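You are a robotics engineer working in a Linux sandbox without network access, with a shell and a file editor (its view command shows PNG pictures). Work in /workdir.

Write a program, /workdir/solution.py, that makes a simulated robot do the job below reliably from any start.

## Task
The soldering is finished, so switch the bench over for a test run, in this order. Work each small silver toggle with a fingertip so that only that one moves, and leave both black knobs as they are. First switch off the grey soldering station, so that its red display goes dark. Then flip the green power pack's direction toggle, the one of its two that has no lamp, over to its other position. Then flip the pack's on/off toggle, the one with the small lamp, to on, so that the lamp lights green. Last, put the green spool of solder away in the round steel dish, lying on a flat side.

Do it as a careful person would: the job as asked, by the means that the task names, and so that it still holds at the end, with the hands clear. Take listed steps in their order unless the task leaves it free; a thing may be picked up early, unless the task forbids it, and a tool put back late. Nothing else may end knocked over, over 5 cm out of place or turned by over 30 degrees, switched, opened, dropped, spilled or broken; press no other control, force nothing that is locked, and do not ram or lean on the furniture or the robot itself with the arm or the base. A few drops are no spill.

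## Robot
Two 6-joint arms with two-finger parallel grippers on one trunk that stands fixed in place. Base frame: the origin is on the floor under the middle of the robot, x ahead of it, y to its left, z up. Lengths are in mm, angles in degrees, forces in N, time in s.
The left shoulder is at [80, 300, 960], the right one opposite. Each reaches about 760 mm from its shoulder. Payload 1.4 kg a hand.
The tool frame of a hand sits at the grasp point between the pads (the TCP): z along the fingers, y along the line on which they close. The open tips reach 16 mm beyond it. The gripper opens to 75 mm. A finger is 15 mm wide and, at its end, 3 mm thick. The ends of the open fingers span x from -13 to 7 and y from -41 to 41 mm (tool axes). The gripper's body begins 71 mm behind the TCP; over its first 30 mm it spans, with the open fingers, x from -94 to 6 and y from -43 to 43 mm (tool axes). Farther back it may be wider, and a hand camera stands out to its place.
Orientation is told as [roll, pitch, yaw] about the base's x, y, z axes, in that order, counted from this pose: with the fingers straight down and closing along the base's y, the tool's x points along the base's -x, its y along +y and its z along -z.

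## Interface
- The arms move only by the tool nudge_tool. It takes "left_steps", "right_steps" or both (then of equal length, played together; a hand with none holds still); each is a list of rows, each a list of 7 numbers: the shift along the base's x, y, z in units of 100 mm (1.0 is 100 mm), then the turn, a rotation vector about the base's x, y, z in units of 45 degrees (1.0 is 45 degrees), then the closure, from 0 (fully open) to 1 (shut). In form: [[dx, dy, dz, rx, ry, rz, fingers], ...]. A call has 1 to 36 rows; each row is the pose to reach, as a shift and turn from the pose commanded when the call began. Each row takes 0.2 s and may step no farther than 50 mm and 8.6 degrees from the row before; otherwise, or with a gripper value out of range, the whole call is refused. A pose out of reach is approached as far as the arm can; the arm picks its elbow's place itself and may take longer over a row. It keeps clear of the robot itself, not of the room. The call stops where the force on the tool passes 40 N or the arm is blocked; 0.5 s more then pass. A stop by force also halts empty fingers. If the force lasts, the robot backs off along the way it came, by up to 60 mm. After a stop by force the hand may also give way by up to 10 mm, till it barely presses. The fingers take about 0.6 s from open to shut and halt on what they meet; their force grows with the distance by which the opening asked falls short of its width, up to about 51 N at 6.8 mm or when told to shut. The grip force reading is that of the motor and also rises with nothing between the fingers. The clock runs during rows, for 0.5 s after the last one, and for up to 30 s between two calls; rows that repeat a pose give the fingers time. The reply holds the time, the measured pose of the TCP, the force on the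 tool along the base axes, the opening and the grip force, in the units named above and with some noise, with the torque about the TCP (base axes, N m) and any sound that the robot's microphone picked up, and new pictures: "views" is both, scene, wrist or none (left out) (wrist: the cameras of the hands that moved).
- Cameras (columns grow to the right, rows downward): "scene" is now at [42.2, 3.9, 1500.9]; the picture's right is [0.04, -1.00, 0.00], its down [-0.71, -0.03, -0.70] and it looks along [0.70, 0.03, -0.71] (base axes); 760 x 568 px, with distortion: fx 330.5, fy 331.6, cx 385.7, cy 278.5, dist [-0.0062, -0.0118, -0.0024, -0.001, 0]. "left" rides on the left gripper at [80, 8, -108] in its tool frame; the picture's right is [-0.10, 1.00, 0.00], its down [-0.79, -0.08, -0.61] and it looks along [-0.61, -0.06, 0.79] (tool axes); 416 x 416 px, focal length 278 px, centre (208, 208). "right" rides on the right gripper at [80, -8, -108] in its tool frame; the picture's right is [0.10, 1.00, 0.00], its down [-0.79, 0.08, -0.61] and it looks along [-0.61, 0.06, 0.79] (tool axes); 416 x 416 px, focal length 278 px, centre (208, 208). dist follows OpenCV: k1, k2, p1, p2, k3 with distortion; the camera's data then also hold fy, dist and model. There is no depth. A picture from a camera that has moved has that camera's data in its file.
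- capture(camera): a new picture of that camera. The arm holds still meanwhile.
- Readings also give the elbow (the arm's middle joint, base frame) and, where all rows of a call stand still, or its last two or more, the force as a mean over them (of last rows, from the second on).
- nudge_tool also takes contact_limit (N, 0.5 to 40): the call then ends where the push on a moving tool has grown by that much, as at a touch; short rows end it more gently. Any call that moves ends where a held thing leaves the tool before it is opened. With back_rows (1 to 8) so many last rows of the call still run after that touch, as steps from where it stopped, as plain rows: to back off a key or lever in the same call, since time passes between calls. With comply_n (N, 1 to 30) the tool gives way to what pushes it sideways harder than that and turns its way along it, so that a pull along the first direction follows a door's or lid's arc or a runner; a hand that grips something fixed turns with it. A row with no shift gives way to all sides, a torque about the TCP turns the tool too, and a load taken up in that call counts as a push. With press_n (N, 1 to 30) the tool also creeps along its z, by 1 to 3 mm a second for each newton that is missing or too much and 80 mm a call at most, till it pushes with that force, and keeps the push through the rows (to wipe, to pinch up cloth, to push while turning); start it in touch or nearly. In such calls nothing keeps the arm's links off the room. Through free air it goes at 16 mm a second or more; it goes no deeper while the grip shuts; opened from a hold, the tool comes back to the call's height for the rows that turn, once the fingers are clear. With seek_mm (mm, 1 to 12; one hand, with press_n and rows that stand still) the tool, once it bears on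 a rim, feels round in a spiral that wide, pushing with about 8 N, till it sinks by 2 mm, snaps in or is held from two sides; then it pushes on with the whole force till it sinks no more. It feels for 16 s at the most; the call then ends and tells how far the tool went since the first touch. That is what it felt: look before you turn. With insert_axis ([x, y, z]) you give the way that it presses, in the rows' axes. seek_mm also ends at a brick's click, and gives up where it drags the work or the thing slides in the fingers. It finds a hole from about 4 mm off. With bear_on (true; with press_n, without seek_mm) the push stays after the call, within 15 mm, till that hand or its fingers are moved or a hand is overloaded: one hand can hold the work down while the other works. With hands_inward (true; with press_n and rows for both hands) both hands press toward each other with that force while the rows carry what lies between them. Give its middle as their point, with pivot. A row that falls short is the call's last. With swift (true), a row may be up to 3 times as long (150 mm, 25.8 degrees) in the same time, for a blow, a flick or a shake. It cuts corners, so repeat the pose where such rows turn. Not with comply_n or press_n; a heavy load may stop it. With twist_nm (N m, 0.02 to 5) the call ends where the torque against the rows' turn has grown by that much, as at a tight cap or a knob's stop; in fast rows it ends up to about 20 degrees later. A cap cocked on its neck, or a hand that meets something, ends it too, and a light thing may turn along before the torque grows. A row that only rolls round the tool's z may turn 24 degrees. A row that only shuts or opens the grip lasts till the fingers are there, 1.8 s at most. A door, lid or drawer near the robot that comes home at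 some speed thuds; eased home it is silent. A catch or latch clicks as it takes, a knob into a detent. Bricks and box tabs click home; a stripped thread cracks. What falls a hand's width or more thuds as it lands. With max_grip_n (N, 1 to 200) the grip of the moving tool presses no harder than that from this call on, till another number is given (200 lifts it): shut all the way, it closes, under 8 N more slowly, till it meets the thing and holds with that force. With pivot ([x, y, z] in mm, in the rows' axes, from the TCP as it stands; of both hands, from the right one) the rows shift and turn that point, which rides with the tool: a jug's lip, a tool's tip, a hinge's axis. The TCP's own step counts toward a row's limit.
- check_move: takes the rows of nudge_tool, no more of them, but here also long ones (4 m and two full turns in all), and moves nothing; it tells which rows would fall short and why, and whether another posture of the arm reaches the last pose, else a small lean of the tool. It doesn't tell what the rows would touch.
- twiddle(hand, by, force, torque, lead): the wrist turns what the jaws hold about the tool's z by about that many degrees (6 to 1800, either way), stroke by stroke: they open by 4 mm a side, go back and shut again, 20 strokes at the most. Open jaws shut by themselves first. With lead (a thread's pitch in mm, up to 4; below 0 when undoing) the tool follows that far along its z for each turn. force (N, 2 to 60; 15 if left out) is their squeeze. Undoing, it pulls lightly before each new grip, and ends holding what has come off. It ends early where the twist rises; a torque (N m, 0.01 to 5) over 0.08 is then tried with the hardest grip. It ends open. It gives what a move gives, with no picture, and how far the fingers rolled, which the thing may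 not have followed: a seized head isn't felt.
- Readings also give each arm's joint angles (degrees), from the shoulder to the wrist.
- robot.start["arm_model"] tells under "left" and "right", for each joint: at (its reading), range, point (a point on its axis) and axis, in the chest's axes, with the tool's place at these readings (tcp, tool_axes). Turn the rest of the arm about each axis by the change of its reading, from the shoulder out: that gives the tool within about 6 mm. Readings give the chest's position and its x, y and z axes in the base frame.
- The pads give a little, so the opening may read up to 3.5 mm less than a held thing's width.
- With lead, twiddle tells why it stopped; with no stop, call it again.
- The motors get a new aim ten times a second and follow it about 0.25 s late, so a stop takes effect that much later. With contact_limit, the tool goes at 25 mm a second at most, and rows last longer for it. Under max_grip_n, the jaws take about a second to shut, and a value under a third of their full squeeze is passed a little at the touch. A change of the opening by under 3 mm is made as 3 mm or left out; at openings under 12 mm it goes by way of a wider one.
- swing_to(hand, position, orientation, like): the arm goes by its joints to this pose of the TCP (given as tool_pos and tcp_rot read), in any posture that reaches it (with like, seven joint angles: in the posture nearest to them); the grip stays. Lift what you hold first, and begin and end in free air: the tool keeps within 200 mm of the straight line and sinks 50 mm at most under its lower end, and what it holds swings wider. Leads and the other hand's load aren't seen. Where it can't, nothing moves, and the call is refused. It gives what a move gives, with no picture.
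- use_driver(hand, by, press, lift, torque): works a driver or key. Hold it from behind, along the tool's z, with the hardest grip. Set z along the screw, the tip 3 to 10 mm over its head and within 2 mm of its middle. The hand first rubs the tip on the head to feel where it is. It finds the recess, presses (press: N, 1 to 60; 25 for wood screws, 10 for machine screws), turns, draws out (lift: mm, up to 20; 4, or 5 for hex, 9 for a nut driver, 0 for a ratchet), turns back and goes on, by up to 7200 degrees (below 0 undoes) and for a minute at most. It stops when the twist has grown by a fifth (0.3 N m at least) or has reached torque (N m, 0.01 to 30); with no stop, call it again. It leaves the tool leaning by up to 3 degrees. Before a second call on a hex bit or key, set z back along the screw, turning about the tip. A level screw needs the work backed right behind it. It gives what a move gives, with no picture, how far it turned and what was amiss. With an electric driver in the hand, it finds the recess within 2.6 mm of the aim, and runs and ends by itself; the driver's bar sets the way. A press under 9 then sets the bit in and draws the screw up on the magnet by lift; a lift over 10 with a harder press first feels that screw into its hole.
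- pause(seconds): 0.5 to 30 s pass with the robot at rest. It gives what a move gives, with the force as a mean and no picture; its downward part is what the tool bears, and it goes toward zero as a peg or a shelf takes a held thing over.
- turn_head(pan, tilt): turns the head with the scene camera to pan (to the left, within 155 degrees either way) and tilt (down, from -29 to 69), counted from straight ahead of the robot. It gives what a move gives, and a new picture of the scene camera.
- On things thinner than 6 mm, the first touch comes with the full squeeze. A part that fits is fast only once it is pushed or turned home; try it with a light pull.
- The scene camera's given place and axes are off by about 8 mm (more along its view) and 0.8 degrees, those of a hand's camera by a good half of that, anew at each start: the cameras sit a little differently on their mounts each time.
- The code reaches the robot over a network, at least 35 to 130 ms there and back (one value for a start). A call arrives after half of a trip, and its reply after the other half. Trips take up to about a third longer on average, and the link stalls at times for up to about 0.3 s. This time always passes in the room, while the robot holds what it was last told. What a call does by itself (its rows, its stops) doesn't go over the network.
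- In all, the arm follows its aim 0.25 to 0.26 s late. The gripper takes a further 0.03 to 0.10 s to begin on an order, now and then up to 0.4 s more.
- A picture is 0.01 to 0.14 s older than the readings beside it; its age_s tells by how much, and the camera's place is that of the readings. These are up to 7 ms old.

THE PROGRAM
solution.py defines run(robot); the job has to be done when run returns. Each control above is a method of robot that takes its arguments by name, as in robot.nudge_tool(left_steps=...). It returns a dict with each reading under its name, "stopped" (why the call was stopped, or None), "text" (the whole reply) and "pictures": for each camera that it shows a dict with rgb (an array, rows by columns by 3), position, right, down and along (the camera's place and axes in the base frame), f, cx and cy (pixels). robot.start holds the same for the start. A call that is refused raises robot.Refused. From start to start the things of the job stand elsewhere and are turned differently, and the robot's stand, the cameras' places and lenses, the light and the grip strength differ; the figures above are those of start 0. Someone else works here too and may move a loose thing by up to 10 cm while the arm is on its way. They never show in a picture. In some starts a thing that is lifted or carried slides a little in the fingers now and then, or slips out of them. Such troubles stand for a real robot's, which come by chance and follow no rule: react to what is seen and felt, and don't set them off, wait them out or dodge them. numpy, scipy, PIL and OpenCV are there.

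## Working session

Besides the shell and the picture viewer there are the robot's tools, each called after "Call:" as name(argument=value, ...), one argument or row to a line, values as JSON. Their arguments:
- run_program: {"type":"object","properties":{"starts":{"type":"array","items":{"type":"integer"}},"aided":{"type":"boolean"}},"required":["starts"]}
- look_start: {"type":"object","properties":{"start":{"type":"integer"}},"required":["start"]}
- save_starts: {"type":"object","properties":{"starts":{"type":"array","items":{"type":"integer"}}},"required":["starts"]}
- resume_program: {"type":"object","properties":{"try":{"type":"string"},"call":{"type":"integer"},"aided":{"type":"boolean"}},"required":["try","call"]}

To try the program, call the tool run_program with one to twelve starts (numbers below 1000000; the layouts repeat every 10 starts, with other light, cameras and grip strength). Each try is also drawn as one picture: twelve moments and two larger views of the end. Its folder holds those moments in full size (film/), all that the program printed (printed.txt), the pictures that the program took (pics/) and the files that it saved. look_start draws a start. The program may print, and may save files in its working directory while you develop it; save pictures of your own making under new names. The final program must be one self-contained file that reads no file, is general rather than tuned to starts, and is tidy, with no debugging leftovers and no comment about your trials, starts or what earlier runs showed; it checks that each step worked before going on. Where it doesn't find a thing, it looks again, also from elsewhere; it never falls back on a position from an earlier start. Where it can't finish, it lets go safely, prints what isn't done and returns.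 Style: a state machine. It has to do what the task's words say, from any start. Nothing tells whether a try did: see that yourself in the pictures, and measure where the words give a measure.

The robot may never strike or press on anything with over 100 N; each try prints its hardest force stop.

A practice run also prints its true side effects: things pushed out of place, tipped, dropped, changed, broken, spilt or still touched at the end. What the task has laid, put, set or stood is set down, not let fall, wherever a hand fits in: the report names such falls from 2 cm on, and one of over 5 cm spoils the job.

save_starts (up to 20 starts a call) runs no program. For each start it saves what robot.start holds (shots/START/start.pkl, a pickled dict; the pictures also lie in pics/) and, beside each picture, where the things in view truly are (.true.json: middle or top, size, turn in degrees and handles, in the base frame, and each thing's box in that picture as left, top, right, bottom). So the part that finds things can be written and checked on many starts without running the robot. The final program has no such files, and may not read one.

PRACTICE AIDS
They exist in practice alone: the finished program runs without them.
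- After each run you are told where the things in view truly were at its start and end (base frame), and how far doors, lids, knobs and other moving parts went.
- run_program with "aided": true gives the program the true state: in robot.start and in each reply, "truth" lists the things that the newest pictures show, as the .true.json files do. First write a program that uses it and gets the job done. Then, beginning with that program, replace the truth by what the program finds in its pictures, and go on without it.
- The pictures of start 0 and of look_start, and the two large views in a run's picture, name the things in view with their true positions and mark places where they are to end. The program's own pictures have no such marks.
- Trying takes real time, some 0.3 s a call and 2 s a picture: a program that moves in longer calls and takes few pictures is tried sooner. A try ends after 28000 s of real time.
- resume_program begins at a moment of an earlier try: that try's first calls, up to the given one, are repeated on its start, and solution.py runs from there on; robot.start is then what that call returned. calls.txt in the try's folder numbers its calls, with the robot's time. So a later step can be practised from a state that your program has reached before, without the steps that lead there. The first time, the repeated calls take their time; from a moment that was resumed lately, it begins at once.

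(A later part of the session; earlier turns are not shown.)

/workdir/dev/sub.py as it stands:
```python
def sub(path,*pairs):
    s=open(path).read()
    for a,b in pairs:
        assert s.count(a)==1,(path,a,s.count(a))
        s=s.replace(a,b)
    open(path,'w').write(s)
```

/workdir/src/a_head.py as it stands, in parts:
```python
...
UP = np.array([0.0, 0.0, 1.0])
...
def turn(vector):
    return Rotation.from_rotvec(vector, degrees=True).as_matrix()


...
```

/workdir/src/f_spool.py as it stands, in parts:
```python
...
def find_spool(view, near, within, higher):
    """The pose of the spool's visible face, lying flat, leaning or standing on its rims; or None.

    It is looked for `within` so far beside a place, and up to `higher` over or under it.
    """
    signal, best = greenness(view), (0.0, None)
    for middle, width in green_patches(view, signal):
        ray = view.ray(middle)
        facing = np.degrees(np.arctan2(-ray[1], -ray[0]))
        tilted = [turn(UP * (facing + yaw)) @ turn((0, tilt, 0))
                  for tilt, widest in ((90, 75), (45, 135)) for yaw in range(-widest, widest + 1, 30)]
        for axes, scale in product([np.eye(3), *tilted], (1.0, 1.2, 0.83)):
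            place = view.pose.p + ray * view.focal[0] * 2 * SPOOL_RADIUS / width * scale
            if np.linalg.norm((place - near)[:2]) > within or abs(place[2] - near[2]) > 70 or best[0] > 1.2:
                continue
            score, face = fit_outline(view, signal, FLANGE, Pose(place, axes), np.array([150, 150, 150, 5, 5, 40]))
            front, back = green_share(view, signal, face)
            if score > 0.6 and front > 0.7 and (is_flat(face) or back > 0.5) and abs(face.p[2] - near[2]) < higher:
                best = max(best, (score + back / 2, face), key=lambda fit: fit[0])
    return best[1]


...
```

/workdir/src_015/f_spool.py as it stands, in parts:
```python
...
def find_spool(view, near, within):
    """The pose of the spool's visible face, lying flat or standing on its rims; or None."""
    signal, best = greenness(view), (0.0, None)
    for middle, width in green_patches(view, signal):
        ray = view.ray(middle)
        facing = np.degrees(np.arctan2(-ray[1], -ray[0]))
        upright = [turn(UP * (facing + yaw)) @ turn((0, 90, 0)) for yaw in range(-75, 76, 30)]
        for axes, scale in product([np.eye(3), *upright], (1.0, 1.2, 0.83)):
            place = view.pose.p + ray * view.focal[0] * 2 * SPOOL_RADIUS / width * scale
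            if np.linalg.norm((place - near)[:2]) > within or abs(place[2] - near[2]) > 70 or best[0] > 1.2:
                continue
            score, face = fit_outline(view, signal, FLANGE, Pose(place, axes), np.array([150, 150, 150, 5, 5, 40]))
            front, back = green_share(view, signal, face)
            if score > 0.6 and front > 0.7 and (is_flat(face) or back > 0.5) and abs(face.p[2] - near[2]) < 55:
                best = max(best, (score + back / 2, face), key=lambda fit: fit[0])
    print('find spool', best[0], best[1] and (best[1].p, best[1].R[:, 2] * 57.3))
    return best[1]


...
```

```bash
cd /workdir && python3 - <<'EOF'
import sys
sys.path.insert(0,'dev')
from sub import sub
sub('src/f_spool.py',
 ('''lying flat, leaning or standing on its rims; or None.''','''lying flat or standing on its rims; or None.'''),
 ('''        tilted = [turn(UP * (facing + yaw)) @ turn((0, tilt, 0))
                  for tilt, widest in ((90, 75), (45, 135)) for yaw in range(-widest, widest + 1, 30)]
        for axes, scale in product([np.eye(3), *tilted], (1.0, 1.2, 0.83)):''',
  '''        upright = [turn(UP * (facing + yaw)) @ turn((0, 90, 0)) for yaw in range(-75, 76, 30)]
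        for axes, scale in product([np.eye(3), *upright], (1.0, 1.2, 0.83)):'''))
EOF
cat src/[a-g]_*.py > solution.py && python3 -c "import solution" && awk 'length>120' solution.py | wc -l && (python3 -m pyflakes solution.py || true) && cat src/a_head.py src/b_panel.py
```

```text
0
"""Switch a model railway bench over from soldering to a test run.

Lengths are in mm and angles in degrees. A panel's frame has its origin in the
middle of its top plate, x along its lettering, y toward ON and z up.
"""
from copy import copy
from dataclasses import dataclass
from itertools import product

import cv2
import numpy as np
from scipy.optimize import least_squares, minimize
from scipy.spatial.transform import Rotation

UP = np.array([0.0, 0.0, 1.0])


class Trouble(Exception):
    """A step could not be done; the text says why."""


# ---------------------------------------------------------------- geometry

def turn(vector):
    return Rotation.from_rotvec(vector, degrees=True).as_matrix()


def turn_between(start, end):
    return Rotation.from_matrix(end @ start.T).as_rotvec(degrees=True)


def ring(radius, z=0.0, count=36):
    a = np.linspace(0, 2 * np.pi, count, endpoint=False)
    return np.column_stack([radius * np.cos(a), radius * np.sin(a), np.full(count, z)])


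@dataclass
class Pose:
    """A frame: its origin and its axes (as columns)."""
    p: np.ndarray
    R: np.ndarray

    def out(self, points):
        return np.asarray(points, float) @ self.R.T + self.p

    def into(self, points):
        return (np.asarray(points, float) - self.p) @ self.R

    def __matmul__(self, inner):
        left, _, right = np.linalg.svd(self.R @ inner.R)
        return Pose(self.out(inner.p), left @ right)

    def inverse(self):
        return Pose(-self.p @ self.R, self.R.T)

    def shifted(self, by):
        return Pose(self.p + by, self.R)

    def nudged(self, by):
        """Shifted by the first three numbers and turned by the last three."""
        return Pose(self.p + by[:3], turn(by[3:]) @ self.R)

    @property
    def yaw(self):
        return np.degrees(np.arctan2(self.R[1, 0], self.R[0, 0]))


def level(position, yaw=0.0):
    return Pose(np.array(position, float), turn(UP * yaw))


class View:
    """A picture with its camera. `hidden` marks the pixels that the hand covers."""

    def __init__(self, picture, balance=1.0, pose=None):
        self.rgb = np.float32(np.asarray(picture["rgb"]) * balance)
        axes = np.column_stack([picture[k] for k in ("right", "down", "along")])
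        self.pose = pose or Pose(np.array(picture["position"], float), axes)
        self.focal = np.array([picture["f"], picture.get("fy", picture["f"])])
        self.centre = np.array([picture["cx"], picture["cy"]]) - 0.5
        self.dist = np.array(picture.get("dist", np.zeros(5)), float)
        self.hidden = np.zeros(self.rgb.shape[:2], bool)

    def pixels(self, points):
        q = self.pose.into(points)
        x, y = np.moveaxis(q[..., :2] / np.maximum(q[..., 2:], 1.0), -1, 0)
        k1, k2, p1, p2, k3 = self.dist
        r = np.minimum(x * x + y * y, 3.0)
        gain = 1 + r * (k1 + r * (k2 + r * k3))
        return np.stack([x * gain + 2 * p1 * x * y + p2 * (r + 2 * x * x),
                         y * gain + 2 * p2 * x * y + p1 * (r + 2 * y * y)], -1) * self.focal + self.centre

    def ray(self, pixel):
        """The line of sight through a pixel, per mm of depth."""
        flat = cv2.undistortPoints((np.reshape(pixel, (1, 1, 2)) - self.centre) / self.focal, np.eye(3), self.dist)
        return self.pose.R @ (*flat[0, 0], 1)

    def on_level(self, pixel, z):
        """Where the line of sight through a pixel meets the level plane at height z."""
        ray = self.ray(pixel)
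        return self.pose.p + ray * (z - self.pose.p[2]) / min(ray[2], -1e-3)

    def read(self, image, pixels):
        """The values of an image at a grid of pixels, and which of these are in sight."""
        grid = np.float32(np.clip(pixels, -4000, 4000))
        return (cv2.remap(image, grid, None, cv2.INTER_LINEAR, borderMode=cv2.BORDER_REPLICATE),
                cv2.remap(np.uint8(~self.hidden), grid, None, cv2.INTER_NEAREST) > 0)

    def sample(self, image, points):
        return self.read(image, self.pixels(points))

    def hiding(self, points):
        """The same view, with all that lies behind the hull of these points hidden too."""
        covered, view = np.uint8(self.hidden), copy(self)
        fill_hull(covered, self.pixels(points), 1)
        view.hidden = covered > 0
        return view


def blur(image, sigma):
    return cv2.GaussianBlur(image, (0, 0), sigma)


def white_balance(picture):
    """The gains that take a camera's colour cast out, from a picture of the mostly grey room."""
    rgb = blur(np.float32(picture["rgb"]), 1.5) + 1
    return np.median(rgb.mean(-1, keepdims=True) / rgb, axis=(0, 1))


def softened(misses):
    """Misses beyond 1 count for less and less."""
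    return np.sign(misses) * np.sqrt(np.log1p(misses ** 2))


def fill_hull(image, pixels, value):
    hull = cv2.convexHull(np.int32(np.clip(pixels, -4000, 4000) * 16))
    cv2.fillConvexPoly(image, hull, value, shift=4)


# ---------------------------------------------------------------- the two control panels

LEVER_LENGTH, LEVER_RADIUS, LEVER_LEAN, LEVER_PIVOT = 19.5, 2.7, 20.0, 2.0
LAMP_HEIGHT = 2.0
RIM = 4.0                       # the case shows this wide round the plate
DRAWING_SCALE = 4               # pixels per mm


@dataclass
class Panel:
    """What a control box looks like. Marks are (x, y, width, height) on its plate."""
    name: str
    size: tuple                 # length, width and height of the case
    colours: dict
    labels: dict
    brand: tuple
    toggles: dict
    knob: tuple                 # x, y, radius, height
    vantage: tuple              # for a close look: the fingertips' place (outward, left, up), dip and roll
    lamp: tuple = None
    display: tuple = None

    def __post_init__(self):
        self.half = np.array(self.size[:2]) / 2
        self.screws = [(*((self.half - 2 * RIM) * s), 3.2, 3.2) for s in product((-1, 1), repeat=2)]
        self.drawing = self.draw()
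        self.marks = [*self.labels.values(), self.brand, *[(x, y, 8, 8) for x, y, _, _ in self.screws]]
        if self.lamp:
            self.marks.append(self.lamp)
        if self.display:
            x, y, width, height = self.display
            self.marks += [(x + side * width / 2, y - height / 2, 8, 10) for side in (-1, 1)]

    def draw(self):
        """The top of the box, seen from above, with y growing downward."""
        canvas = np.empty((*(2 * self.half[::-1] * DRAWING_SCALE).astype(int), 3), np.float32)
        canvas[:] = self.colours["case"]

        def paint(mark, colour, shape=np.ones((2, 2))):
            size = np.int32(np.round(np.array(mark[2:]) * DRAWING_SCALE))
            x, y = np.int32(np.round((mark[:2] + self.half) * DRAWING_SCALE - size / 2))
            cover = cv2.resize(np.float32(shape[::-1]), size, interpolation=cv2.INTER_AREA)
            area = canvas[y:y + size[1], x:x + size[0]]
            area += cover[..., None] * (self.colours[colour] - area)

        disc = cv2.circle(np.zeros((201, 201)), (100, 100), 100, 1, -1)
        paint((0, 0, *(2 * self.half - 2 * RIM)), "plate")
        for text, mark in self.labels.items():
            paint(mark, "ink", lettering(text))
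        paint(self.brand, "brand")
        for mark in self.screws:
            paint(mark, "metal", disc)
        for x, y in self.toggles.values():
            paint((x, y, 10, 10), "metal", disc)
        x, y, radius, _ = self.knob
        paint((x, y, 2 * radius, 2 * radius), "knob", disc)
        if self.lamp:
            paint(self.lamp, "lamp", disc)
        if self.display:
            paint(self.display, "display")
        return canvas

    def lever(self, toggle, side, along):
        """Points on the axis of a lever that leans toward +y (side 1) or -y (side -1)."""
        lean = np.radians(LEVER_LEAN * side)
        return (*self.toggles[toggle], LEVER_PIVOT) + np.outer(along, (0, np.sin(lean), np.cos(lean)))


def lettering(text):
    sheet = np.zeros((120, 80 * len(text)), np.uint8)
    cv2.putText(sheet, text, (10, 95), cv2.FONT_HERSHEY_SIMPLEX, 3, 1, 11)
    x, y, w, h = cv2.boundingRect(sheet)
    return sheet[y:y + h, x:x + w]


PACK = Panel(
    "power pack", (170, 110, 52),
    colours=dict(case=(45, 75, 68), plate=(205, 205, 200), ink=(60, 60, 60), brand=(150, 90, 85),
                 metal=(140, 140, 145), knob=(40, 40, 42), lamp=(35, 55, 40)),
    labels={"ON": (-60, 7, 14, 6.8), "OFF": (-60, -35, 19, 6.8), "LEFT": (-29, 7, 21.5, 6.2),
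            "RIGHT": (-29, -35, 21.5, 5), "SLOW": (4.8, 21.7, 17.5, 4.2), "HALF": (54.2, 21.7, 17, 4.2),
            "STOP": (5.4, -26, 17.2, 4.4), "FULL": (55, -26, 17, 4.4), "12 V DC 1 A": (31, -45, 53, 6.5)},
    brand=(-44.5, 40.7, 40, 10), lamp=(-60, 24, 9, 9),
    toggles={"power": (-60, -14), "direction": (-29, -14)}, knob=(30, -2, 21, 20), vantage=((-100, 0, 75), 55, 0))

STATION = Panel(
    "soldering station", (115, 130, 70),
    colours=dict(case=(115, 120, 130), plate=(72, 75, 84), ink=(215, 215, 215), brand=(175, 175, 180),
                 metal=(150, 150, 155), knob=(30, 30, 32), display=(110, 25, 25)),
    labels={"ON": (-39, -1, 14.5, 7), "OFF": (-38, -45, 18, 7), "C": (39.5, 32, 6.5, 7.5),
            "50 W": (29, 53, 20, 6), "250": (-5.3, -1.3, 11, 4.4), "150": (-3.8, -37.3, 11, 4.4),
            "450": (34, -37.3, 11.5, 4.4)},
    brand=(-17, 53.5, 38.5, 8.5), display=(-0.5, 33.3, 54, 21.5),
    toggles={"power": (-38, -23)}, knob=(14, -20, 16, 20), vantage=((-105, -20, 90), 27, -105))


def paleness(rgb):
    """Brightness, with strong colours counted as dark: lit or not, lamp and display look alike."""
    chroma = rgb.max(-1) - rgb.min(-1)
    return np.maximum(rgb.mean(-1) - 1.5 * np.maximum(chroma - 30, 0), 15).astype(np.float32)


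def search_panel(view, panel, frames, reach, cell):
    """Slide the panel's drawing over each frame's plane. Gives (score, pose) for each, the best first."""
    def channels(rgb):
        return np.dstack([np.log(rgb.mean(-1) + 25), 1.5 * np.log((rgb[..., 0] + 40) / (rgb[..., 1] + 40))])

    def detail(image, seen):
        seen = np.float32(seen)[..., None].repeat(2, -1)
        fine, broad = (blur(image * seen, s / cell) / (blur(seen, s / cell) + 1e-4) for s in (1.8, 12))
        return (fine - broad) * seen

    small = cv2.resize(panel.drawing, np.int32(2 * panel.half / cell), interpolation=cv2.INTER_AREA)
    model = detail(channels(small), np.ones(small.shape[:2]))
    model /= np.linalg.norm(model)
    steps = int(reach / cell)
    x, y = np.meshgrid(*[(np.arange(n + 2 * steps) - (n - 1) / 2 - steps) * cell for n in model.shape[1::-1]])
    grid, image, fits = np.dstack([x, y, 0 * x]), channels(view.rgb), []
    for frame in frames:
        found = detail(*view.sample(image, frame.out(grid)))
        energy = cv2.matchTemplate(found ** 2, np.ones_like(model), cv2.TM_CCORR)
        scores = cv2.matchTemplate(found, model, cv2.TM_CCORR) / np.sqrt(energy + 0.005 * model.size)
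        _, score, _, at = cv2.minMaxLoc(scores)
        fits.append((score, frame @ level((*(np.array(at) - steps) * cell, 0))))
    return sorted(fits, key=lambda fit: -fit[0])


def spot_panel(view, panel, near, heights):
    """The rough, level pose of a panel in a view of the whole bench; or None."""
    def frames(place, heights, yaws):
        return [level(view.on_level(view.pixels(place), z), yaw) for z, yaw in product(heights, yaws)]

    _, rough = search_panel(view, panel, frames(near, heights, range(0, 360, 10)), 420, 4)[0]
    if len(heights) > 1:
        heights = rough.p[2] + np.arange(-40, 41, 10)
    score, pose = search_panel(view, panel, frames(rough.p, heights, rough.yaw + np.arange(-8, 9, 2)), 30, 2)[0]
    return pose if score > 0.35 else None


def render_panel(view, panel, pose):
    """How the flat of the panel should look in this view, and where nothing stands before it."""
    height, width = panel.drawing.shape[:2]
    corners = np.array(list(product((-1, 1), repeat=2)))
    source = (corners + 1) / 2 * (width, height) - 0.5
    target = view.pixels(pose.out(np.column_stack([corners * panel.half, np.zeros(4)])))
    warp = cv2.getPerspectiveTransform(np.float32(source), np.float32(target * 3 + 1))
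    size = np.array(view.rgb.shape[1::-1])
    layers = np.dstack([paleness(panel.drawing), np.ones((height, width), np.float32)])
    image, inside = cv2.split(cv2.resize(cv2.warpPerspective(layers, warp, size * 3), size,
                                         interpolation=cv2.INTER_AREA))
    free = np.uint8((inside > 0.99) & ~view.hidden)
    x, y, radius, top = panel.knob
    fill_hull(free, view.pixels(pose.out(np.vstack([ring(radius + 1), ring(radius, top + 1)]) + (x, y, 0))), 0)
    return blur(image, 0.6) / (blur(inside, 0.6) + 1e-4), free


def match_marks(view, panel, pose, slack):
    """Look for each mark within `slack` pixels of its expected place.

    Gives (point, pixel) for those found, and the number of marks that should be in sight.
    """
    image = np.pad(blur(paleness(view.rgb), 0.5), slack, mode="edge")
    model, free = render_panel(view, panel, pose)
    matches, in_sight = [], 0
    for x, y, w, h in panel.marks:
        box = [(x + sx * (w / 2 + 2.5), y + sy * (h / 2 + 2.5), 0) for sx, sy in product((-1, 1), repeat=2)]
        outline = view.pixels(pose.out(box))
        mask = np.zeros_like(free)
        fill_hull(mask, outline, 1)
        mask &= free
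        if mask.sum() < max(40, 0.45 * cv2.contourArea(cv2.convexHull(np.float32(outline)))):
            continue
        in_sight += 1
        left, top, width, height = cv2.boundingRect(mask)
        patch = np.s_[top:top + height, left:left + width]
        window = image[top:top + height + 2 * slack, left:left + width + 2 * slack]
        scores = cv2.matchTemplate(window, model[patch], cv2.TM_CCOEFF_NORMED, mask=mask[patch])
        scores = np.nan_to_num(scores, nan=0, posinf=0, neginf=0)
        _, score, _, (i, j) = cv2.minMaxLoc(scores)
        if score > 0.5 and 0 < min(i, j) and max(i, j) < 2 * slack:
            shift = np.array([i + peak(scores[j, i - 1:i + 2]), j + peak(scores[j - 1:j + 2, i])]) - slack
            matches.append(((x, y, 0), view.pixels(pose.out((x, y, 0))) + shift))
    return matches, in_sight


def peak(three):
    a, b, c = three
    return 0.5 * (a - c) / min(a - 2 * b + c, -1e-6)


def track_panel(view, panel, guess, tilt):
    """Fit the panel's marks, from a close guess: how many agree (0 where too few do), and the pose."""
    x = np.zeros(6)
    for slack in (12, 6, 3):
        matches, in_sight = match_marks(view, panel, guess.nudged(x), slack)
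        if len(matches) < 4:
            return 0, None
        points, pixels = map(np.array, zip(*matches))

        def misses(x):
            return view.pixels(guess.nudged(x).out(points)) - pixels

        for scale in (slack / 3, 0.6):
            x = least_squares(lambda x: np.r_[softened(misses(x).ravel() / scale), x[:3] / 30, x[3:] / tilt], x).x
    good = points[np.linalg.norm(misses(x), axis=1) < 1.5]
    if len(good) < max(4, 0.5 * in_sight) or np.ptp(good[:, :2], axis=0).min() < 25:
        return 0, None
    return len(good), guess.nudged(x)


def find_panel(view, panel, guess, tilt):
    """The panel's exact pose in a close view, or None. The guess may be some centimetres and `tilt` degrees off."""
    rough = [guess]
    for farther in np.geomspace(0.8, 1.25, 11):
        frames = [Pose(view.pose.p + (guess.p - view.pose.p) * farther, turn(UP * yaw) @ guess.R)
                  for yaw in np.linspace(-1.5, 1.5, 5) * tilt]
        rough.append(search_panel(view, panel, frames, 60, 2)[0][1])
    return max((track_panel(view, panel, pose, tilt) for pose in rough), key=lambda fit: fit[0])[1]


def colours_at(view, pose, mark, share, height=0.0):
    """Colours from the middle `share` of a mark; Trouble where too little of it is in sight."""
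    x, y, w, h = mark
    steps = np.linspace(-0.5, 0.5, 15) * share
    grid = [[(x + u * w, y + v * h, height) for u in steps] for v in steps]
    colours, seen = view.sample(view.rgb, pose.out(grid))
    if seen.mean() < 0.8:
        raise Trouble("its light is out of sight")
    return colours[seen]


def display_is_lit(view, pose):
    red, green, _ = colours_at(view, pose, STATION.display, 0.85).T
    return np.mean((red > 100) & (red > 1.4 * green)) > 0.04


def lamp_is_lit(view, pose):
    """Lit, the lamp's top outshines the white plate beside it; unlit, it is dark green."""
    x, y, width, height = PACK.lamp
    lamp = colours_at(view, pose, PACK.lamp, 0.5, LAMP_HEIGHT)
    plate = colours_at(view, pose, (x + 1.5 * width, y, width, height), 0.9)
    return np.median(lamp[:, 1]) > 0.75 * np.median(plate[:, 1])


def lean_of(view, panel, pose, toggle):
    """The side (1 or -1) to which a lever leans: where its outline stands out on the plain plate."""
    grey = blur(view.rgb.mean(-1), 0.8)
    edges = np.hypot(*np.gradient(grey))
    strength = {}
    for side in (-1, 1):
        axis = panel.lever(toggle, side, (14, LEVER_LENGTH + LEVER_RADIUS))
        shaft = axis[:, None] + ring(LEVER_RADIUS + 0.5, count=8)
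        mask = np.zeros(grey.shape, np.uint8)
        fill_hull(mask, view.pixels(pose.out(shaft.reshape(-1, 3))), 1)
        strength[side] = cv2.mean(edges, mask & ~view.hidden)[0]
    side = max(strength, key=strength.get)
    if not strength[side] > 1.5 * strength[-side] > 0:
        raise Trouble(f"it cannot be seen which way the {toggle} toggle leans")
    return side
python3.13: No module named pyflakes
```

```bash
cd /workdir && cat src/c_arm.py src/d_hand.py src/e_toggle.py
```

```text
# ---------------------------------------------------------------- the arms

FINGERS_DOWN = np.diag([-1.0, 1.0, -1.0])
TIP = np.array([6.0, 0.0, 16.0])        # the camera-side corner of the shut fingertips, tool frame
CAMERA = np.array([80.0, 0.0, -108.0])
OPEN_WIDTH = 75.0
MOVING_JOINTS = [0, 1, 3, 4, 5, 6]


def hand_axes(heading, dip, roll):
    """Fingers toward `heading`, `dip` below the level, and rolled about their own length."""
    return turn(UP * heading) @ turn((0, dip - 90, 0)) @ FINGERS_DOWN @ turn(UP * roll)


def tool_at(position, axes, point=TIP):
    """The tool pose that puts a point of the hand at this position."""
    return Pose(np.asarray(position, float) - axes @ point, axes)


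class Linkage:
    """Kinematics of one arm: a swivel, three pitch joints, a side bend and a roll."""

    def __init__(self, start, side):
        model = start["arm_model"][side]
        chest = Pose(np.array(start["chest position"]), np.array(start["chest axes"]).T)
        self.at, self.range, points, axes = (np.array(model[k])[MOVING_JOINTS]
                                             for k in ("at", "range", "point", "axis"))
        self.points = chest.out(points)
        self.axes = (axes / np.linalg.norm(axes, axis=1)[:, None]) @ chest.R.T
        self.tool = chest @ Pose(np.array(model["tcp"]), np.array(model["tool_axes"]).T)
        swivel, shoulder, elbow, wrist, bend, roll = self.points
        cross = roll + self.axes[5] * ((bend - roll) @ self.axes[5])
        self.cross = self.tool.into(cross)
        self.offset = np.linalg.norm((shoulder - swivel)[:2])
        self.links = np.linalg.norm([elbow - shoulder, wrist - elbow, cross - wrist], axis=1)
        self.signs = np.sign([self.axes[0, 2], 1, 1, 1, -self.axes[4] @ self.tool.R[:, 0],
                              self.axes[5] @ self.tool.R[:, 2]])
        self.zero = self.at - self.signs * self.posture(self.tool)[0]

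    def posture(self, pose):
        """The six angles that give this pose, and how much reach they leave to spare."""
        upper, fore, hand = self.links
        cross = pose.out(self.cross) - (*self.points[0, :2], self.points[1, 2])
        swivel = np.arctan2(cross[1], cross[0])
        c, s = np.cos(swivel), np.sin(swivel)
        x, y, z = (np.array([[c, s, 0], [-s, c, 0], [0, 0, 1]]) @ pose.R).T
        dip = np.arctan2(-z[2], z[0])
        out = np.hypot(*cross[:2]) - self.offset - hand * np.cos(dip)
        high = cross[2] + hand * np.sin(dip)
        span = np.hypot(out, high)
        flex = np.arccos(np.clip((span ** 2 - upper ** 2 - fore ** 2) / (2 * upper * fore), -1, 1))
        lift = np.arctan2(high, out) + np.arctan2(fore * np.sin(flex), upper + fore * np.cos(flex))
        under = np.array([-np.sin(dip), 0, -np.cos(dip)])
        angles = [swivel, -lift, flex, dip + lift - flex, np.arcsin(z[1]), np.arctan2(-y @ under, x @ under)]
        return np.degrees(angles), upper + fore - span

    def joints(self, pose):
        return self.zero + self.signs * self.posture(pose)[0]

    def spare(self, pose):
        """Reach to spare (mm), and the room to the nearest joint stop (degrees)."""
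        angles, reach = self.posture(pose)
        joints = self.zero + self.signs * angles
        return reach, min((joints - self.range[:, 0]).min(), (self.range[:, 1] - joints).min())

    def pose(self, joints):
        pose = self.tool
        for point, axis, change in reversed(list(zip(self.points, self.axes, joints - self.at))):
            R = turn(axis * change)
            pose = Pose(point - R @ point, R) @ pose
        return pose

    def bearing(self, position):
        x, y = (position - self.points[0])[:2]
        return np.degrees(np.arctan2(y, x))

    def arc(self, position, left=0.0, up=0.0):
        """The turns of swivel and shoulder that carry a point of the hand so far to the left and up."""
        radius = np.linalg.norm((position - self.points[0])[:2])
        return self.signs * np.degrees([left / radius, -up / (radius - self.offset), 0, 0, 0, 0])

    def swung(self, pose, left=0.0, up=0.0, point=TIP):
        return self.pose(self.joints(pose) + self.arc(pose.out(point), left, up))

    def eased(self, pose, spare):
        """This pose, or else the same fingertip position with the hand as much flatter as it takes."""
        across = turn(UP * self.bearing(pose.p))[:, 1]
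        for flatter in np.arange(0, 45, 0.25):
            candidate = tool_at(pose.out(TIP), turn(-across * flatter) @ pose.R)
            reach, room = self.spare(candidate)
            if reach > spare and room > 1.5:
                return candidate
        raise Trouble("it is out of the arm's reach")


class Arm:
    """One arm with its gripper and camera.

    Friction makes each joint trail its aim by its SLACK. So a move leads every joint by that
    much and takes the lead back at the end, which leaves the aim where the arm stands.
    """
    SLACK = np.array([0.18, 0.75, 0.15, 0.25, 0.25, 0.25])

    def __init__(self, robot, side):
        self.robot, self.side = robot, side
        self.linkage = Linkage(robot.start, side)
        self.read(robot.start)
        self.home = self.tool
        self.closure = 0.0
        self.mount = self.tool.inverse() @ View(robot.start["pictures"][side]).pose
        self.balance = white_balance(robot.start["pictures"][side])
        self.calibrated = False

    def read(self, reply):
        axes = Rotation.from_euler("xyz", reply[f"{self.side}_tcp_rot"], degrees=True).as_matrix()
        self.tool = Pose(np.array(reply[f"{self.side}_tool_pos"], float), axes @ FINGERS_DOWN)
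        self.joints = self.linkage.joints(self.tool)
        self.width = reply[f"{self.side}_grip_width"]

    def send(self, changes, **options):
        """Play rows that change the joints' aims by these angles."""
        origin = self.linkage.pose(self.joints)
        poses = [self.linkage.pose(self.joints + change) for change in changes]
        rows = [[*(pose.p - origin.p) / 100, *turn_between(origin.R, pose.R) / 45, self.closure] for pose in poses]
        reply = self.robot.nudge_tool(**{f"{self.side}_steps": np.array(rows).tolist()}, **options)
        self.read(reply)
        return reply

    def turn_joints(self, change, step, resumed=False):
        """Turn the joints in step, the hand by at most `step` mm a row and slower toward the end.

        With the elbow nearly straight, friction alone can read as a push that stops the arm. So
        there, a stop that leaves no force behind is followed by one slower go at the rest.
        """
        end = self.joints + change
        track = [self.linkage.pose(self.joints + k * change) for k in np.linspace(0, 1, 11)]
        rows = 10 * max(max(np.linalg.norm(a.p - b.p) / step, np.linalg.norm(turn_between(a.R, b.R)) / 6.5)
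                        for a, b in zip(track, track[1:]))
        if rows > 22:
            self.turn_joints(change / 2, step, resumed)
            return self.turn_joints(end - self.joints, step, resumed)
        strides = np.cumsum([0.5] + [1.0] * int(rows) + [0.6, 0.3, 0.1, 0.0])
        lead = self.SLACK * np.sign(change) * (np.abs(change) > 0.05)
        reply = self.send([lead, *(lead + np.outer(strides / strides[-1], change)), change])
        if reply["stopped"]:
            if (resumed or "force" not in reply["stopped"] or self.linkage.spare(self.tool)[0] > 20
                    or np.linalg.norm(reply[f"{self.side}_wrist_force"]) > 10):
                raise Trouble(reply["stopped"])
            self.turn_joints(end - self.joints, step / 2, resumed=True)

    def move(self, goal, step=30.0, spare=1.5):
        self.turn_joints(self.linkage.joints(self.linkage.eased(goal, spare)) - self.joints, step)

    def glide(self, goal, leg):
        """Go straight toward a pose, at its height, till whole legs are left; return whether none is."""
        way = np.r_[goal.p - self.tool.p, turn_between(self.tool.R, goal.R)]
        distance = max(np.linalg.norm(way[:2]), 20)
        share = 1 - (distance - 20) // leg * leg / distance
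        self.move(self.tool.nudged(way * (share, share, 1, share, share, share)), step=20.0)
        return share == 1

    def rise(self, by):
        """Lift or lower the fingertips by the shoulder alone, with the rest of the arm held stiff."""
        self.turn_joints(self.linkage.arc(self.tool.out(TIP), up=by), step=10.0)

    def settle(self, height, within=2.0):
        """Bring the fingertips to this height."""
        for _ in range(5):
            miss = height - self.tool.out(TIP)[2]
            if abs(miss) < within:
                return
            self.rise(miss + 0.15 * max(-miss, 0))
            if miss < -12 and height - self.tool.out(TIP)[2] < miss + 2:
                self.rise(-miss)
                raise Trouble("something is under the fingers")

    def push(self, left=0.0, up=0.0):
        """Swing the aim of the stiff arm, whether the hand can follow or not; return the reply."""
        change = self.linkage.arc(self.tool.out(TIP), left, up)
        return self.send(np.outer(np.linspace(0, 1, int(abs(left) / 3 + abs(up) / 6) + 2)[1:], change))

    def grip(self, width, **options):
        self.closure = 1 - width / OPEN_WIDTH
        self.send(np.zeros((4, 6)), **options)

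    def wait(self):
        self.read(self.robot.pause(seconds=0.5))

    def look(self):
        self.wait()
        picture = self.robot.capture(camera=self.side)["pictures"][self.side]
        view = View(picture, self.balance, self.tool @ self.mount)
        view.hidden = hand_outline(view, self.tool, self.width)
        return view

# ---------------------------------------------------------------- the hand's own shape

def finger_points(width, behind):
    """Points round both fingers, at these distances behind their tips."""
    points = []
    for back, sign in product(behind, (-1, 1)):
        thick = np.interp(back, (0, 20, 70), (1.5, 7.5, 29))
        for x, y in product(np.linspace(TIP[0], -8 - 0.78 * back, 2 + int(back / 12)), (0, thick / 2, thick)):
            points.append((x, sign * (width / 2 + y), TIP[2] - back))
    return np.array(points)


def body_points(width):
    """Points round the gripper's body, its motor and its camera."""
    across = np.linspace(-1, 1, 9)
    points = [list(product(np.linspace(-94, 6, 9), across * 45, (-71, -86, -101))),
              list(product(np.linspace(-94, 6, 9), across * (width / 2 + 31), (-54, -80)))]
    points += [ring(radius, z, 12) + (-44, 0, 0) for z, radius in ((-125, 30), (-150, 30), (-180, 42), (-220, 45))]
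    points += [ring(radius, z, 8) + (88, 0, -118) for z, radius in ((-18, 10), (0, 22), (18, 10))]
    points += [np.linspace((0, 0, -122), (70, 0, -118), 5)]
    return np.vstack(points)


def hand_outline(view, tool, width):
    """The pixels of the hand's camera that its fingers and body cover."""
    covered = np.zeros(view.rgb.shape[:2], np.uint8)
    fingers = finger_points(width, (0, 20, 70))
    for sign in (-1, 1):
        fill_hull(covered, view.pixels(tool.out(fingers[fingers[:, 1] * sign >= 0])), 1)
    reach = max(45, width / 2 + 31)
    fill_hull(covered, view.pixels(tool.out(list(product((-94, 6), (-reach, reach), (-54, -95))))), 1)
    return cv2.dilate(covered, np.ones((5, 5))) > 0


def fingertip_pixel(grey, expected):
    """The end of the dark finger that points up the picture near this pixel, or None."""
    grey, zoom, tip = blur(grey, 0.6), 4, expected + (0, 15)
    for half in (55, 20):
        left, top = np.int32(tip) - half
        window = cv2.resize(grey[top:top + 2 * half, left:left + 2 * half], None,
                            fx=zoom, fy=zoom, interpolation=cv2.INTER_CUBIC)
        dark, light = np.percentile(window, (2, 70))
        _, parts = cv2.connectedComponents(np.uint8(window < (dark + light) / 2))
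        root = parts[-1][parts[-1] > 0]
        if light < 1.4 * dark or not len(root):
            return None
        rows, columns = np.nonzero(parts == np.bincount(root).argmax())
        end = columns[rows < rows.min() + 3 * zoom]
        if rows.min() == 0 or np.ptp(end) > 9 * zoom:
            return None
        tip = (np.array([end.mean(), rows.min()]) + 0.5) / zoom - 0.5 + (left, top)
    return tip


def lift_clear(arm):
    """Raise the hand above all that stands on the bench."""
    lacking = arm.home.p[2] + 100 - arm.tool.p[2]
    if lacking > 10:
        arm.rise(lacking)


def calibrate(arm):
    """Learn where the camera sits on the hand, from the open fingertips against the pale bench.

    The palest of several pictures shows the fingers alone. Two fits in a row have to agree.
    """
    lift_clear(arm)
    arm.closure = 0.0
    tips = np.array([TIP + (0, sign * (OPEN_WIDTH / 2 + 1), 0) for sign in (-1, 1)])
    inward = -np.sign(arm.home.p[1])
    palest, earlier = 0, np.full(3, np.inf)
    for ahead, aside, dip in ((50, 0, 65), (80, 30, 65), (60, 60, 65), (100, 0, 65), (30, 90, 65), (110, 70, 65),
                              (60, 20, 78), (90, -30, 72), (70, 100, 78), (20, -40, 60)):
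        arm.move(Pose(arm.home.p + (ahead, aside * inward, 150), hand_axes(0, dip, 0)))
        view = arm.look()
        palest = np.maximum(palest, view.rgb.mean(-1))
        found = [fingertip_pixel(palest, pixel) for pixel in view.pixels(arm.tool.out(tips))]
        if any(pixel is None for pixel in found):
            continue
        fit = least_squares(lambda x: (view.pixels(arm.tool.out(tips - x)) - found).ravel(), np.zeros(3))
        if np.abs(fit.fun).max() < 2.5 and np.linalg.norm(fit.x) < 35 and np.linalg.norm(fit.x - earlier) < 1:
            arm.mount = arm.mount.shifted(fit.x)
            arm.calibrated = True
            return
        earlier = fit.x
    raise Trouble(f"the {arm.side} camera does not show the fingertips")


# ---------------------------------------------------------------- keeping clear

def risk(margin, wanted):
    """A cost that is 1 at the wanted margin and rises steeply below it."""
    return (wanted / margin) ** 2 if margin > 1 else wanted ** 2 * (3 - 2 * margin)


def gap_to_box(points, pose, panel):
    beyond = np.abs(pose.into(points) + UP * panel.size[2] / 2) - np.array(panel.size) / 2
    return np.linalg.norm(np.maximum(beyond, 0), axis=1) + np.minimum(beyond.max(1), 0)


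def gap_to_post(points, top, radius):
    """Distance to an upright cylinder, given the middle of its top."""
    beyond = np.column_stack([np.linalg.norm((points - top)[:, :2], axis=1) - radius, points[:, 2] - top[2]])
    return np.linalg.norm(np.maximum(beyond, 0), axis=1) + np.minimum(beyond.max(1), 0)


def gap_to_panels(points, placed, spared=None):
    """The least distance to the boxes, their knobs and every lever but the spared one."""
    gaps = []
    for panel, pose in placed:
        x, y, radius, top = panel.knob
        gaps += [gap_to_box(points, pose, panel), gap_to_post(points, pose.out((x, y, top)), radius)]
        for toggle, side in product(panel.toggles, (-1, 1)):
            if (panel.name, toggle) != spared:
                end = pose.out(panel.lever(toggle, side, [LEVER_LENGTH + LEVER_RADIUS])[0])
                gaps.append(gap_to_post(points, end, LEVER_RADIUS))
    return np.min(gaps)


# ---------------------------------------------------------------- flipping a toggle

@dataclass
class Switch:
    """One toggle to flip, toward +y (side 1) or -y (side -1) of its panel; side 0 is not yet known."""
    task: str
    panel: Panel
    toggle: str
    side: int
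    light_shows_done: callable = None
    done: bool = False
    higher: float = 0.0         # where to take the lever, as strokes that failed suggest

    def check(self, view, pose):
        if self.light_shows_done:
            self.done = self.light_shows_done(view, pose)
        else:
            lean = lean_of(view, self.panel, pose, self.toggle)
            self.side = self.side or -lean
            self.done = lean == self.side


class Stroke:
    """A fingertip's sweep across one lever.

    The arm is held stiff and only swivels. Its posture is the hand's turn aside, its dip and
    its roll, and how far the tip reaches past the lever's shaft. With the gripper open, the
    lower finger alone does the work and the hand rides higher.
    """
    START, CONTACT, END = -19.0, -4.0, 14.0         # along the stroke, from the lever's pivot

    def __init__(self, linkage, switch, pose, width, posture):
        self.linkage, self.width, self.posture = linkage, width, posture
        aside, self.dip, roll, self.past = posture
        (x, y), side = switch.panel.toggles[switch.toggle], switch.side
        bearing = linkage.bearing(pose.out((x, y, 0)))
        axes = hand_axes(bearing + aside, self.dip, roll)
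        leftward = turn(UP * bearing)[:, 1]
        self.way = np.sign(leftward @ pose.R[:, 1] * side)
        self.finger = TIP - (0, np.sign(axes[2, 1]) * (width / 2 + 1.5) * bool(width), 0)
        # A steep finger has to cross the shaft farther below the ball; less far where the sweep slants outward.
        height = 16.5 + axes[2, 2] * (3.3 - 5 * self.way * leftward @ pose.R[:, 0]) + switch.higher
        self.contact = pose.out((x, y + side * self.CONTACT, height)) + self.past * axes[:, 2]
        self.tool = tool_at(self.contact, axes, self.finger)
        self.facing = axes[:, 0] @ pose.R[:, 1] * side

    def tool_for(self, along, above=0.0, beyond=0.0):
        """The tool's pose with the fingertip so far past the lever's pivot, over its track and beyond it."""
        outward = turn(UP * self.linkage.bearing(self.contact))[:, 0]
        return self.linkage.swung(self.tool.shifted(outward * beyond), self.way * (along - self.CONTACT), above,
                                  self.finger)

    def progress(self, tool):
        """Where the fingertip is: beyond its track, along it, and above it."""
        finger, shoulder = tool.out(self.finger), (*self.linkage.points[0, :2], self.linkage.points[1, 2])
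        radius = np.linalg.norm(self.contact - shoulder)
        swing = np.radians(self.linkage.bearing(finger) - self.linkage.bearing(self.contact))
        return np.array([np.linalg.norm(finger - shoulder) - radius,
                         self.CONTACT + self.way * radius * swing, (finger - self.contact)[2]])

    def will_catch(self, tool):
        """Whether a sweep from here takes the lever below its ball, and with enough of the finger."""
        beyond, along, above = self.progress(tool)
        c, s = np.cos(np.radians(self.dip)), np.sin(np.radians(self.dip))
        return (along < self.START + 8 and -3 < beyond * s + above * c < 2.7
                and 3.5 < self.past + beyond * c - above * s < 13)


def plan_stroke(linkage, placed, switch, earlier=None):
    """The best stroke: in easy reach, clear of all else, flat, and with the fingers' straight edge leading."""
    panel, pose = placed[switch.panel.name]
    clouds = {width: np.vstack([finger_points(width, np.arange(20, 71, 10)), body_points(width)])
              for width in (0.0, OPEN_WIDTH)}

    def cost(posture, width):
        stroke = Stroke(linkage, switch, pose, width, posture)
        reach, room = linkage.spare(stroke.tool)
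        cloud, ahead = stroke.tool.out(clouds[width]), pose.R[:, 1] * switch.side
        swept = np.vstack([cloud + ahead * (along - stroke.CONTACT) for along in (stroke.START, 0, stroke.END)])
        gap = gap_to_panels(swept, placed.values(), (panel.name, switch.toggle))
        camera_height = (stroke.tool.out(CAMERA) - stroke.contact)[2]
        return (risk(reach, 8) + risk(gap, 5) + risk(room, 3) + risk(camera_height, 18) + (stroke.dip / 70) ** 2
                + 0.2 * (stroke.past - 7.5) ** 2 + 6 * (1 - stroke.facing) + 0.4 * bool(width))

    if earlier:
        posture, width = earlier.posture, earlier.width
    else:
        options = [((aside, dip, roll, 7.5), width) for aside, dip, roll, width in
                   product((-15, 0, 15), range(0, 72, 6), (-100, -90, -70, 70, 90, 100), clouds)
                   if dip < 30 or not width]
        posture, width = min(options, key=lambda option: cost(*option))
    simplex = posture + np.vstack([np.zeros(4), np.diag((4, 3, 5, -1))])
    best = minimize(cost, posture, (width,), "Nelder-Mead", options=dict(initial_simplex=simplex, maxfev=150))
    if best.fun > 30:
        raise Trouble(f"the {panel.name}'s toggle is out of reach")
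    return Stroke(linkage, switch, pose, width, best.x)
```

```bash
cd /workdir && diff <(sed -n '/^def find_spool/,/^def is_flat/p' solution.py) <(sed -n '/^def find_spool/,/^def is_flat/p' dev/final_034.py); cp solution.py dev/final_045.py; grep -n "LETGO\|debug\|pickle\|open(" solution.py; wc -l solution.py
```

```text
1,5c1,2
< def find_spool(view, near, within, higher):
<     """The pose of the spool's visible face, lying flat or standing on its rims; or None.
< 
<     It is looked for `within` so far beside a place, and up to `higher` over or under it.
<     """
---
> def find_spool(view, near, within):
>     """The pose of the spool's visible face, lying flat or standing on its rims; or None."""
17c14
<             if score > 0.6 and front > 0.7 and (is_flat(face) or back > 0.5) and abs(face.p[2] - near[2]) < higher:
---
>             if score > 0.6 and front > 0.7 and (is_flat(face) or back > 0.5) and abs(face.p[2] - near[2]) < 55:
1493 solution.py
```

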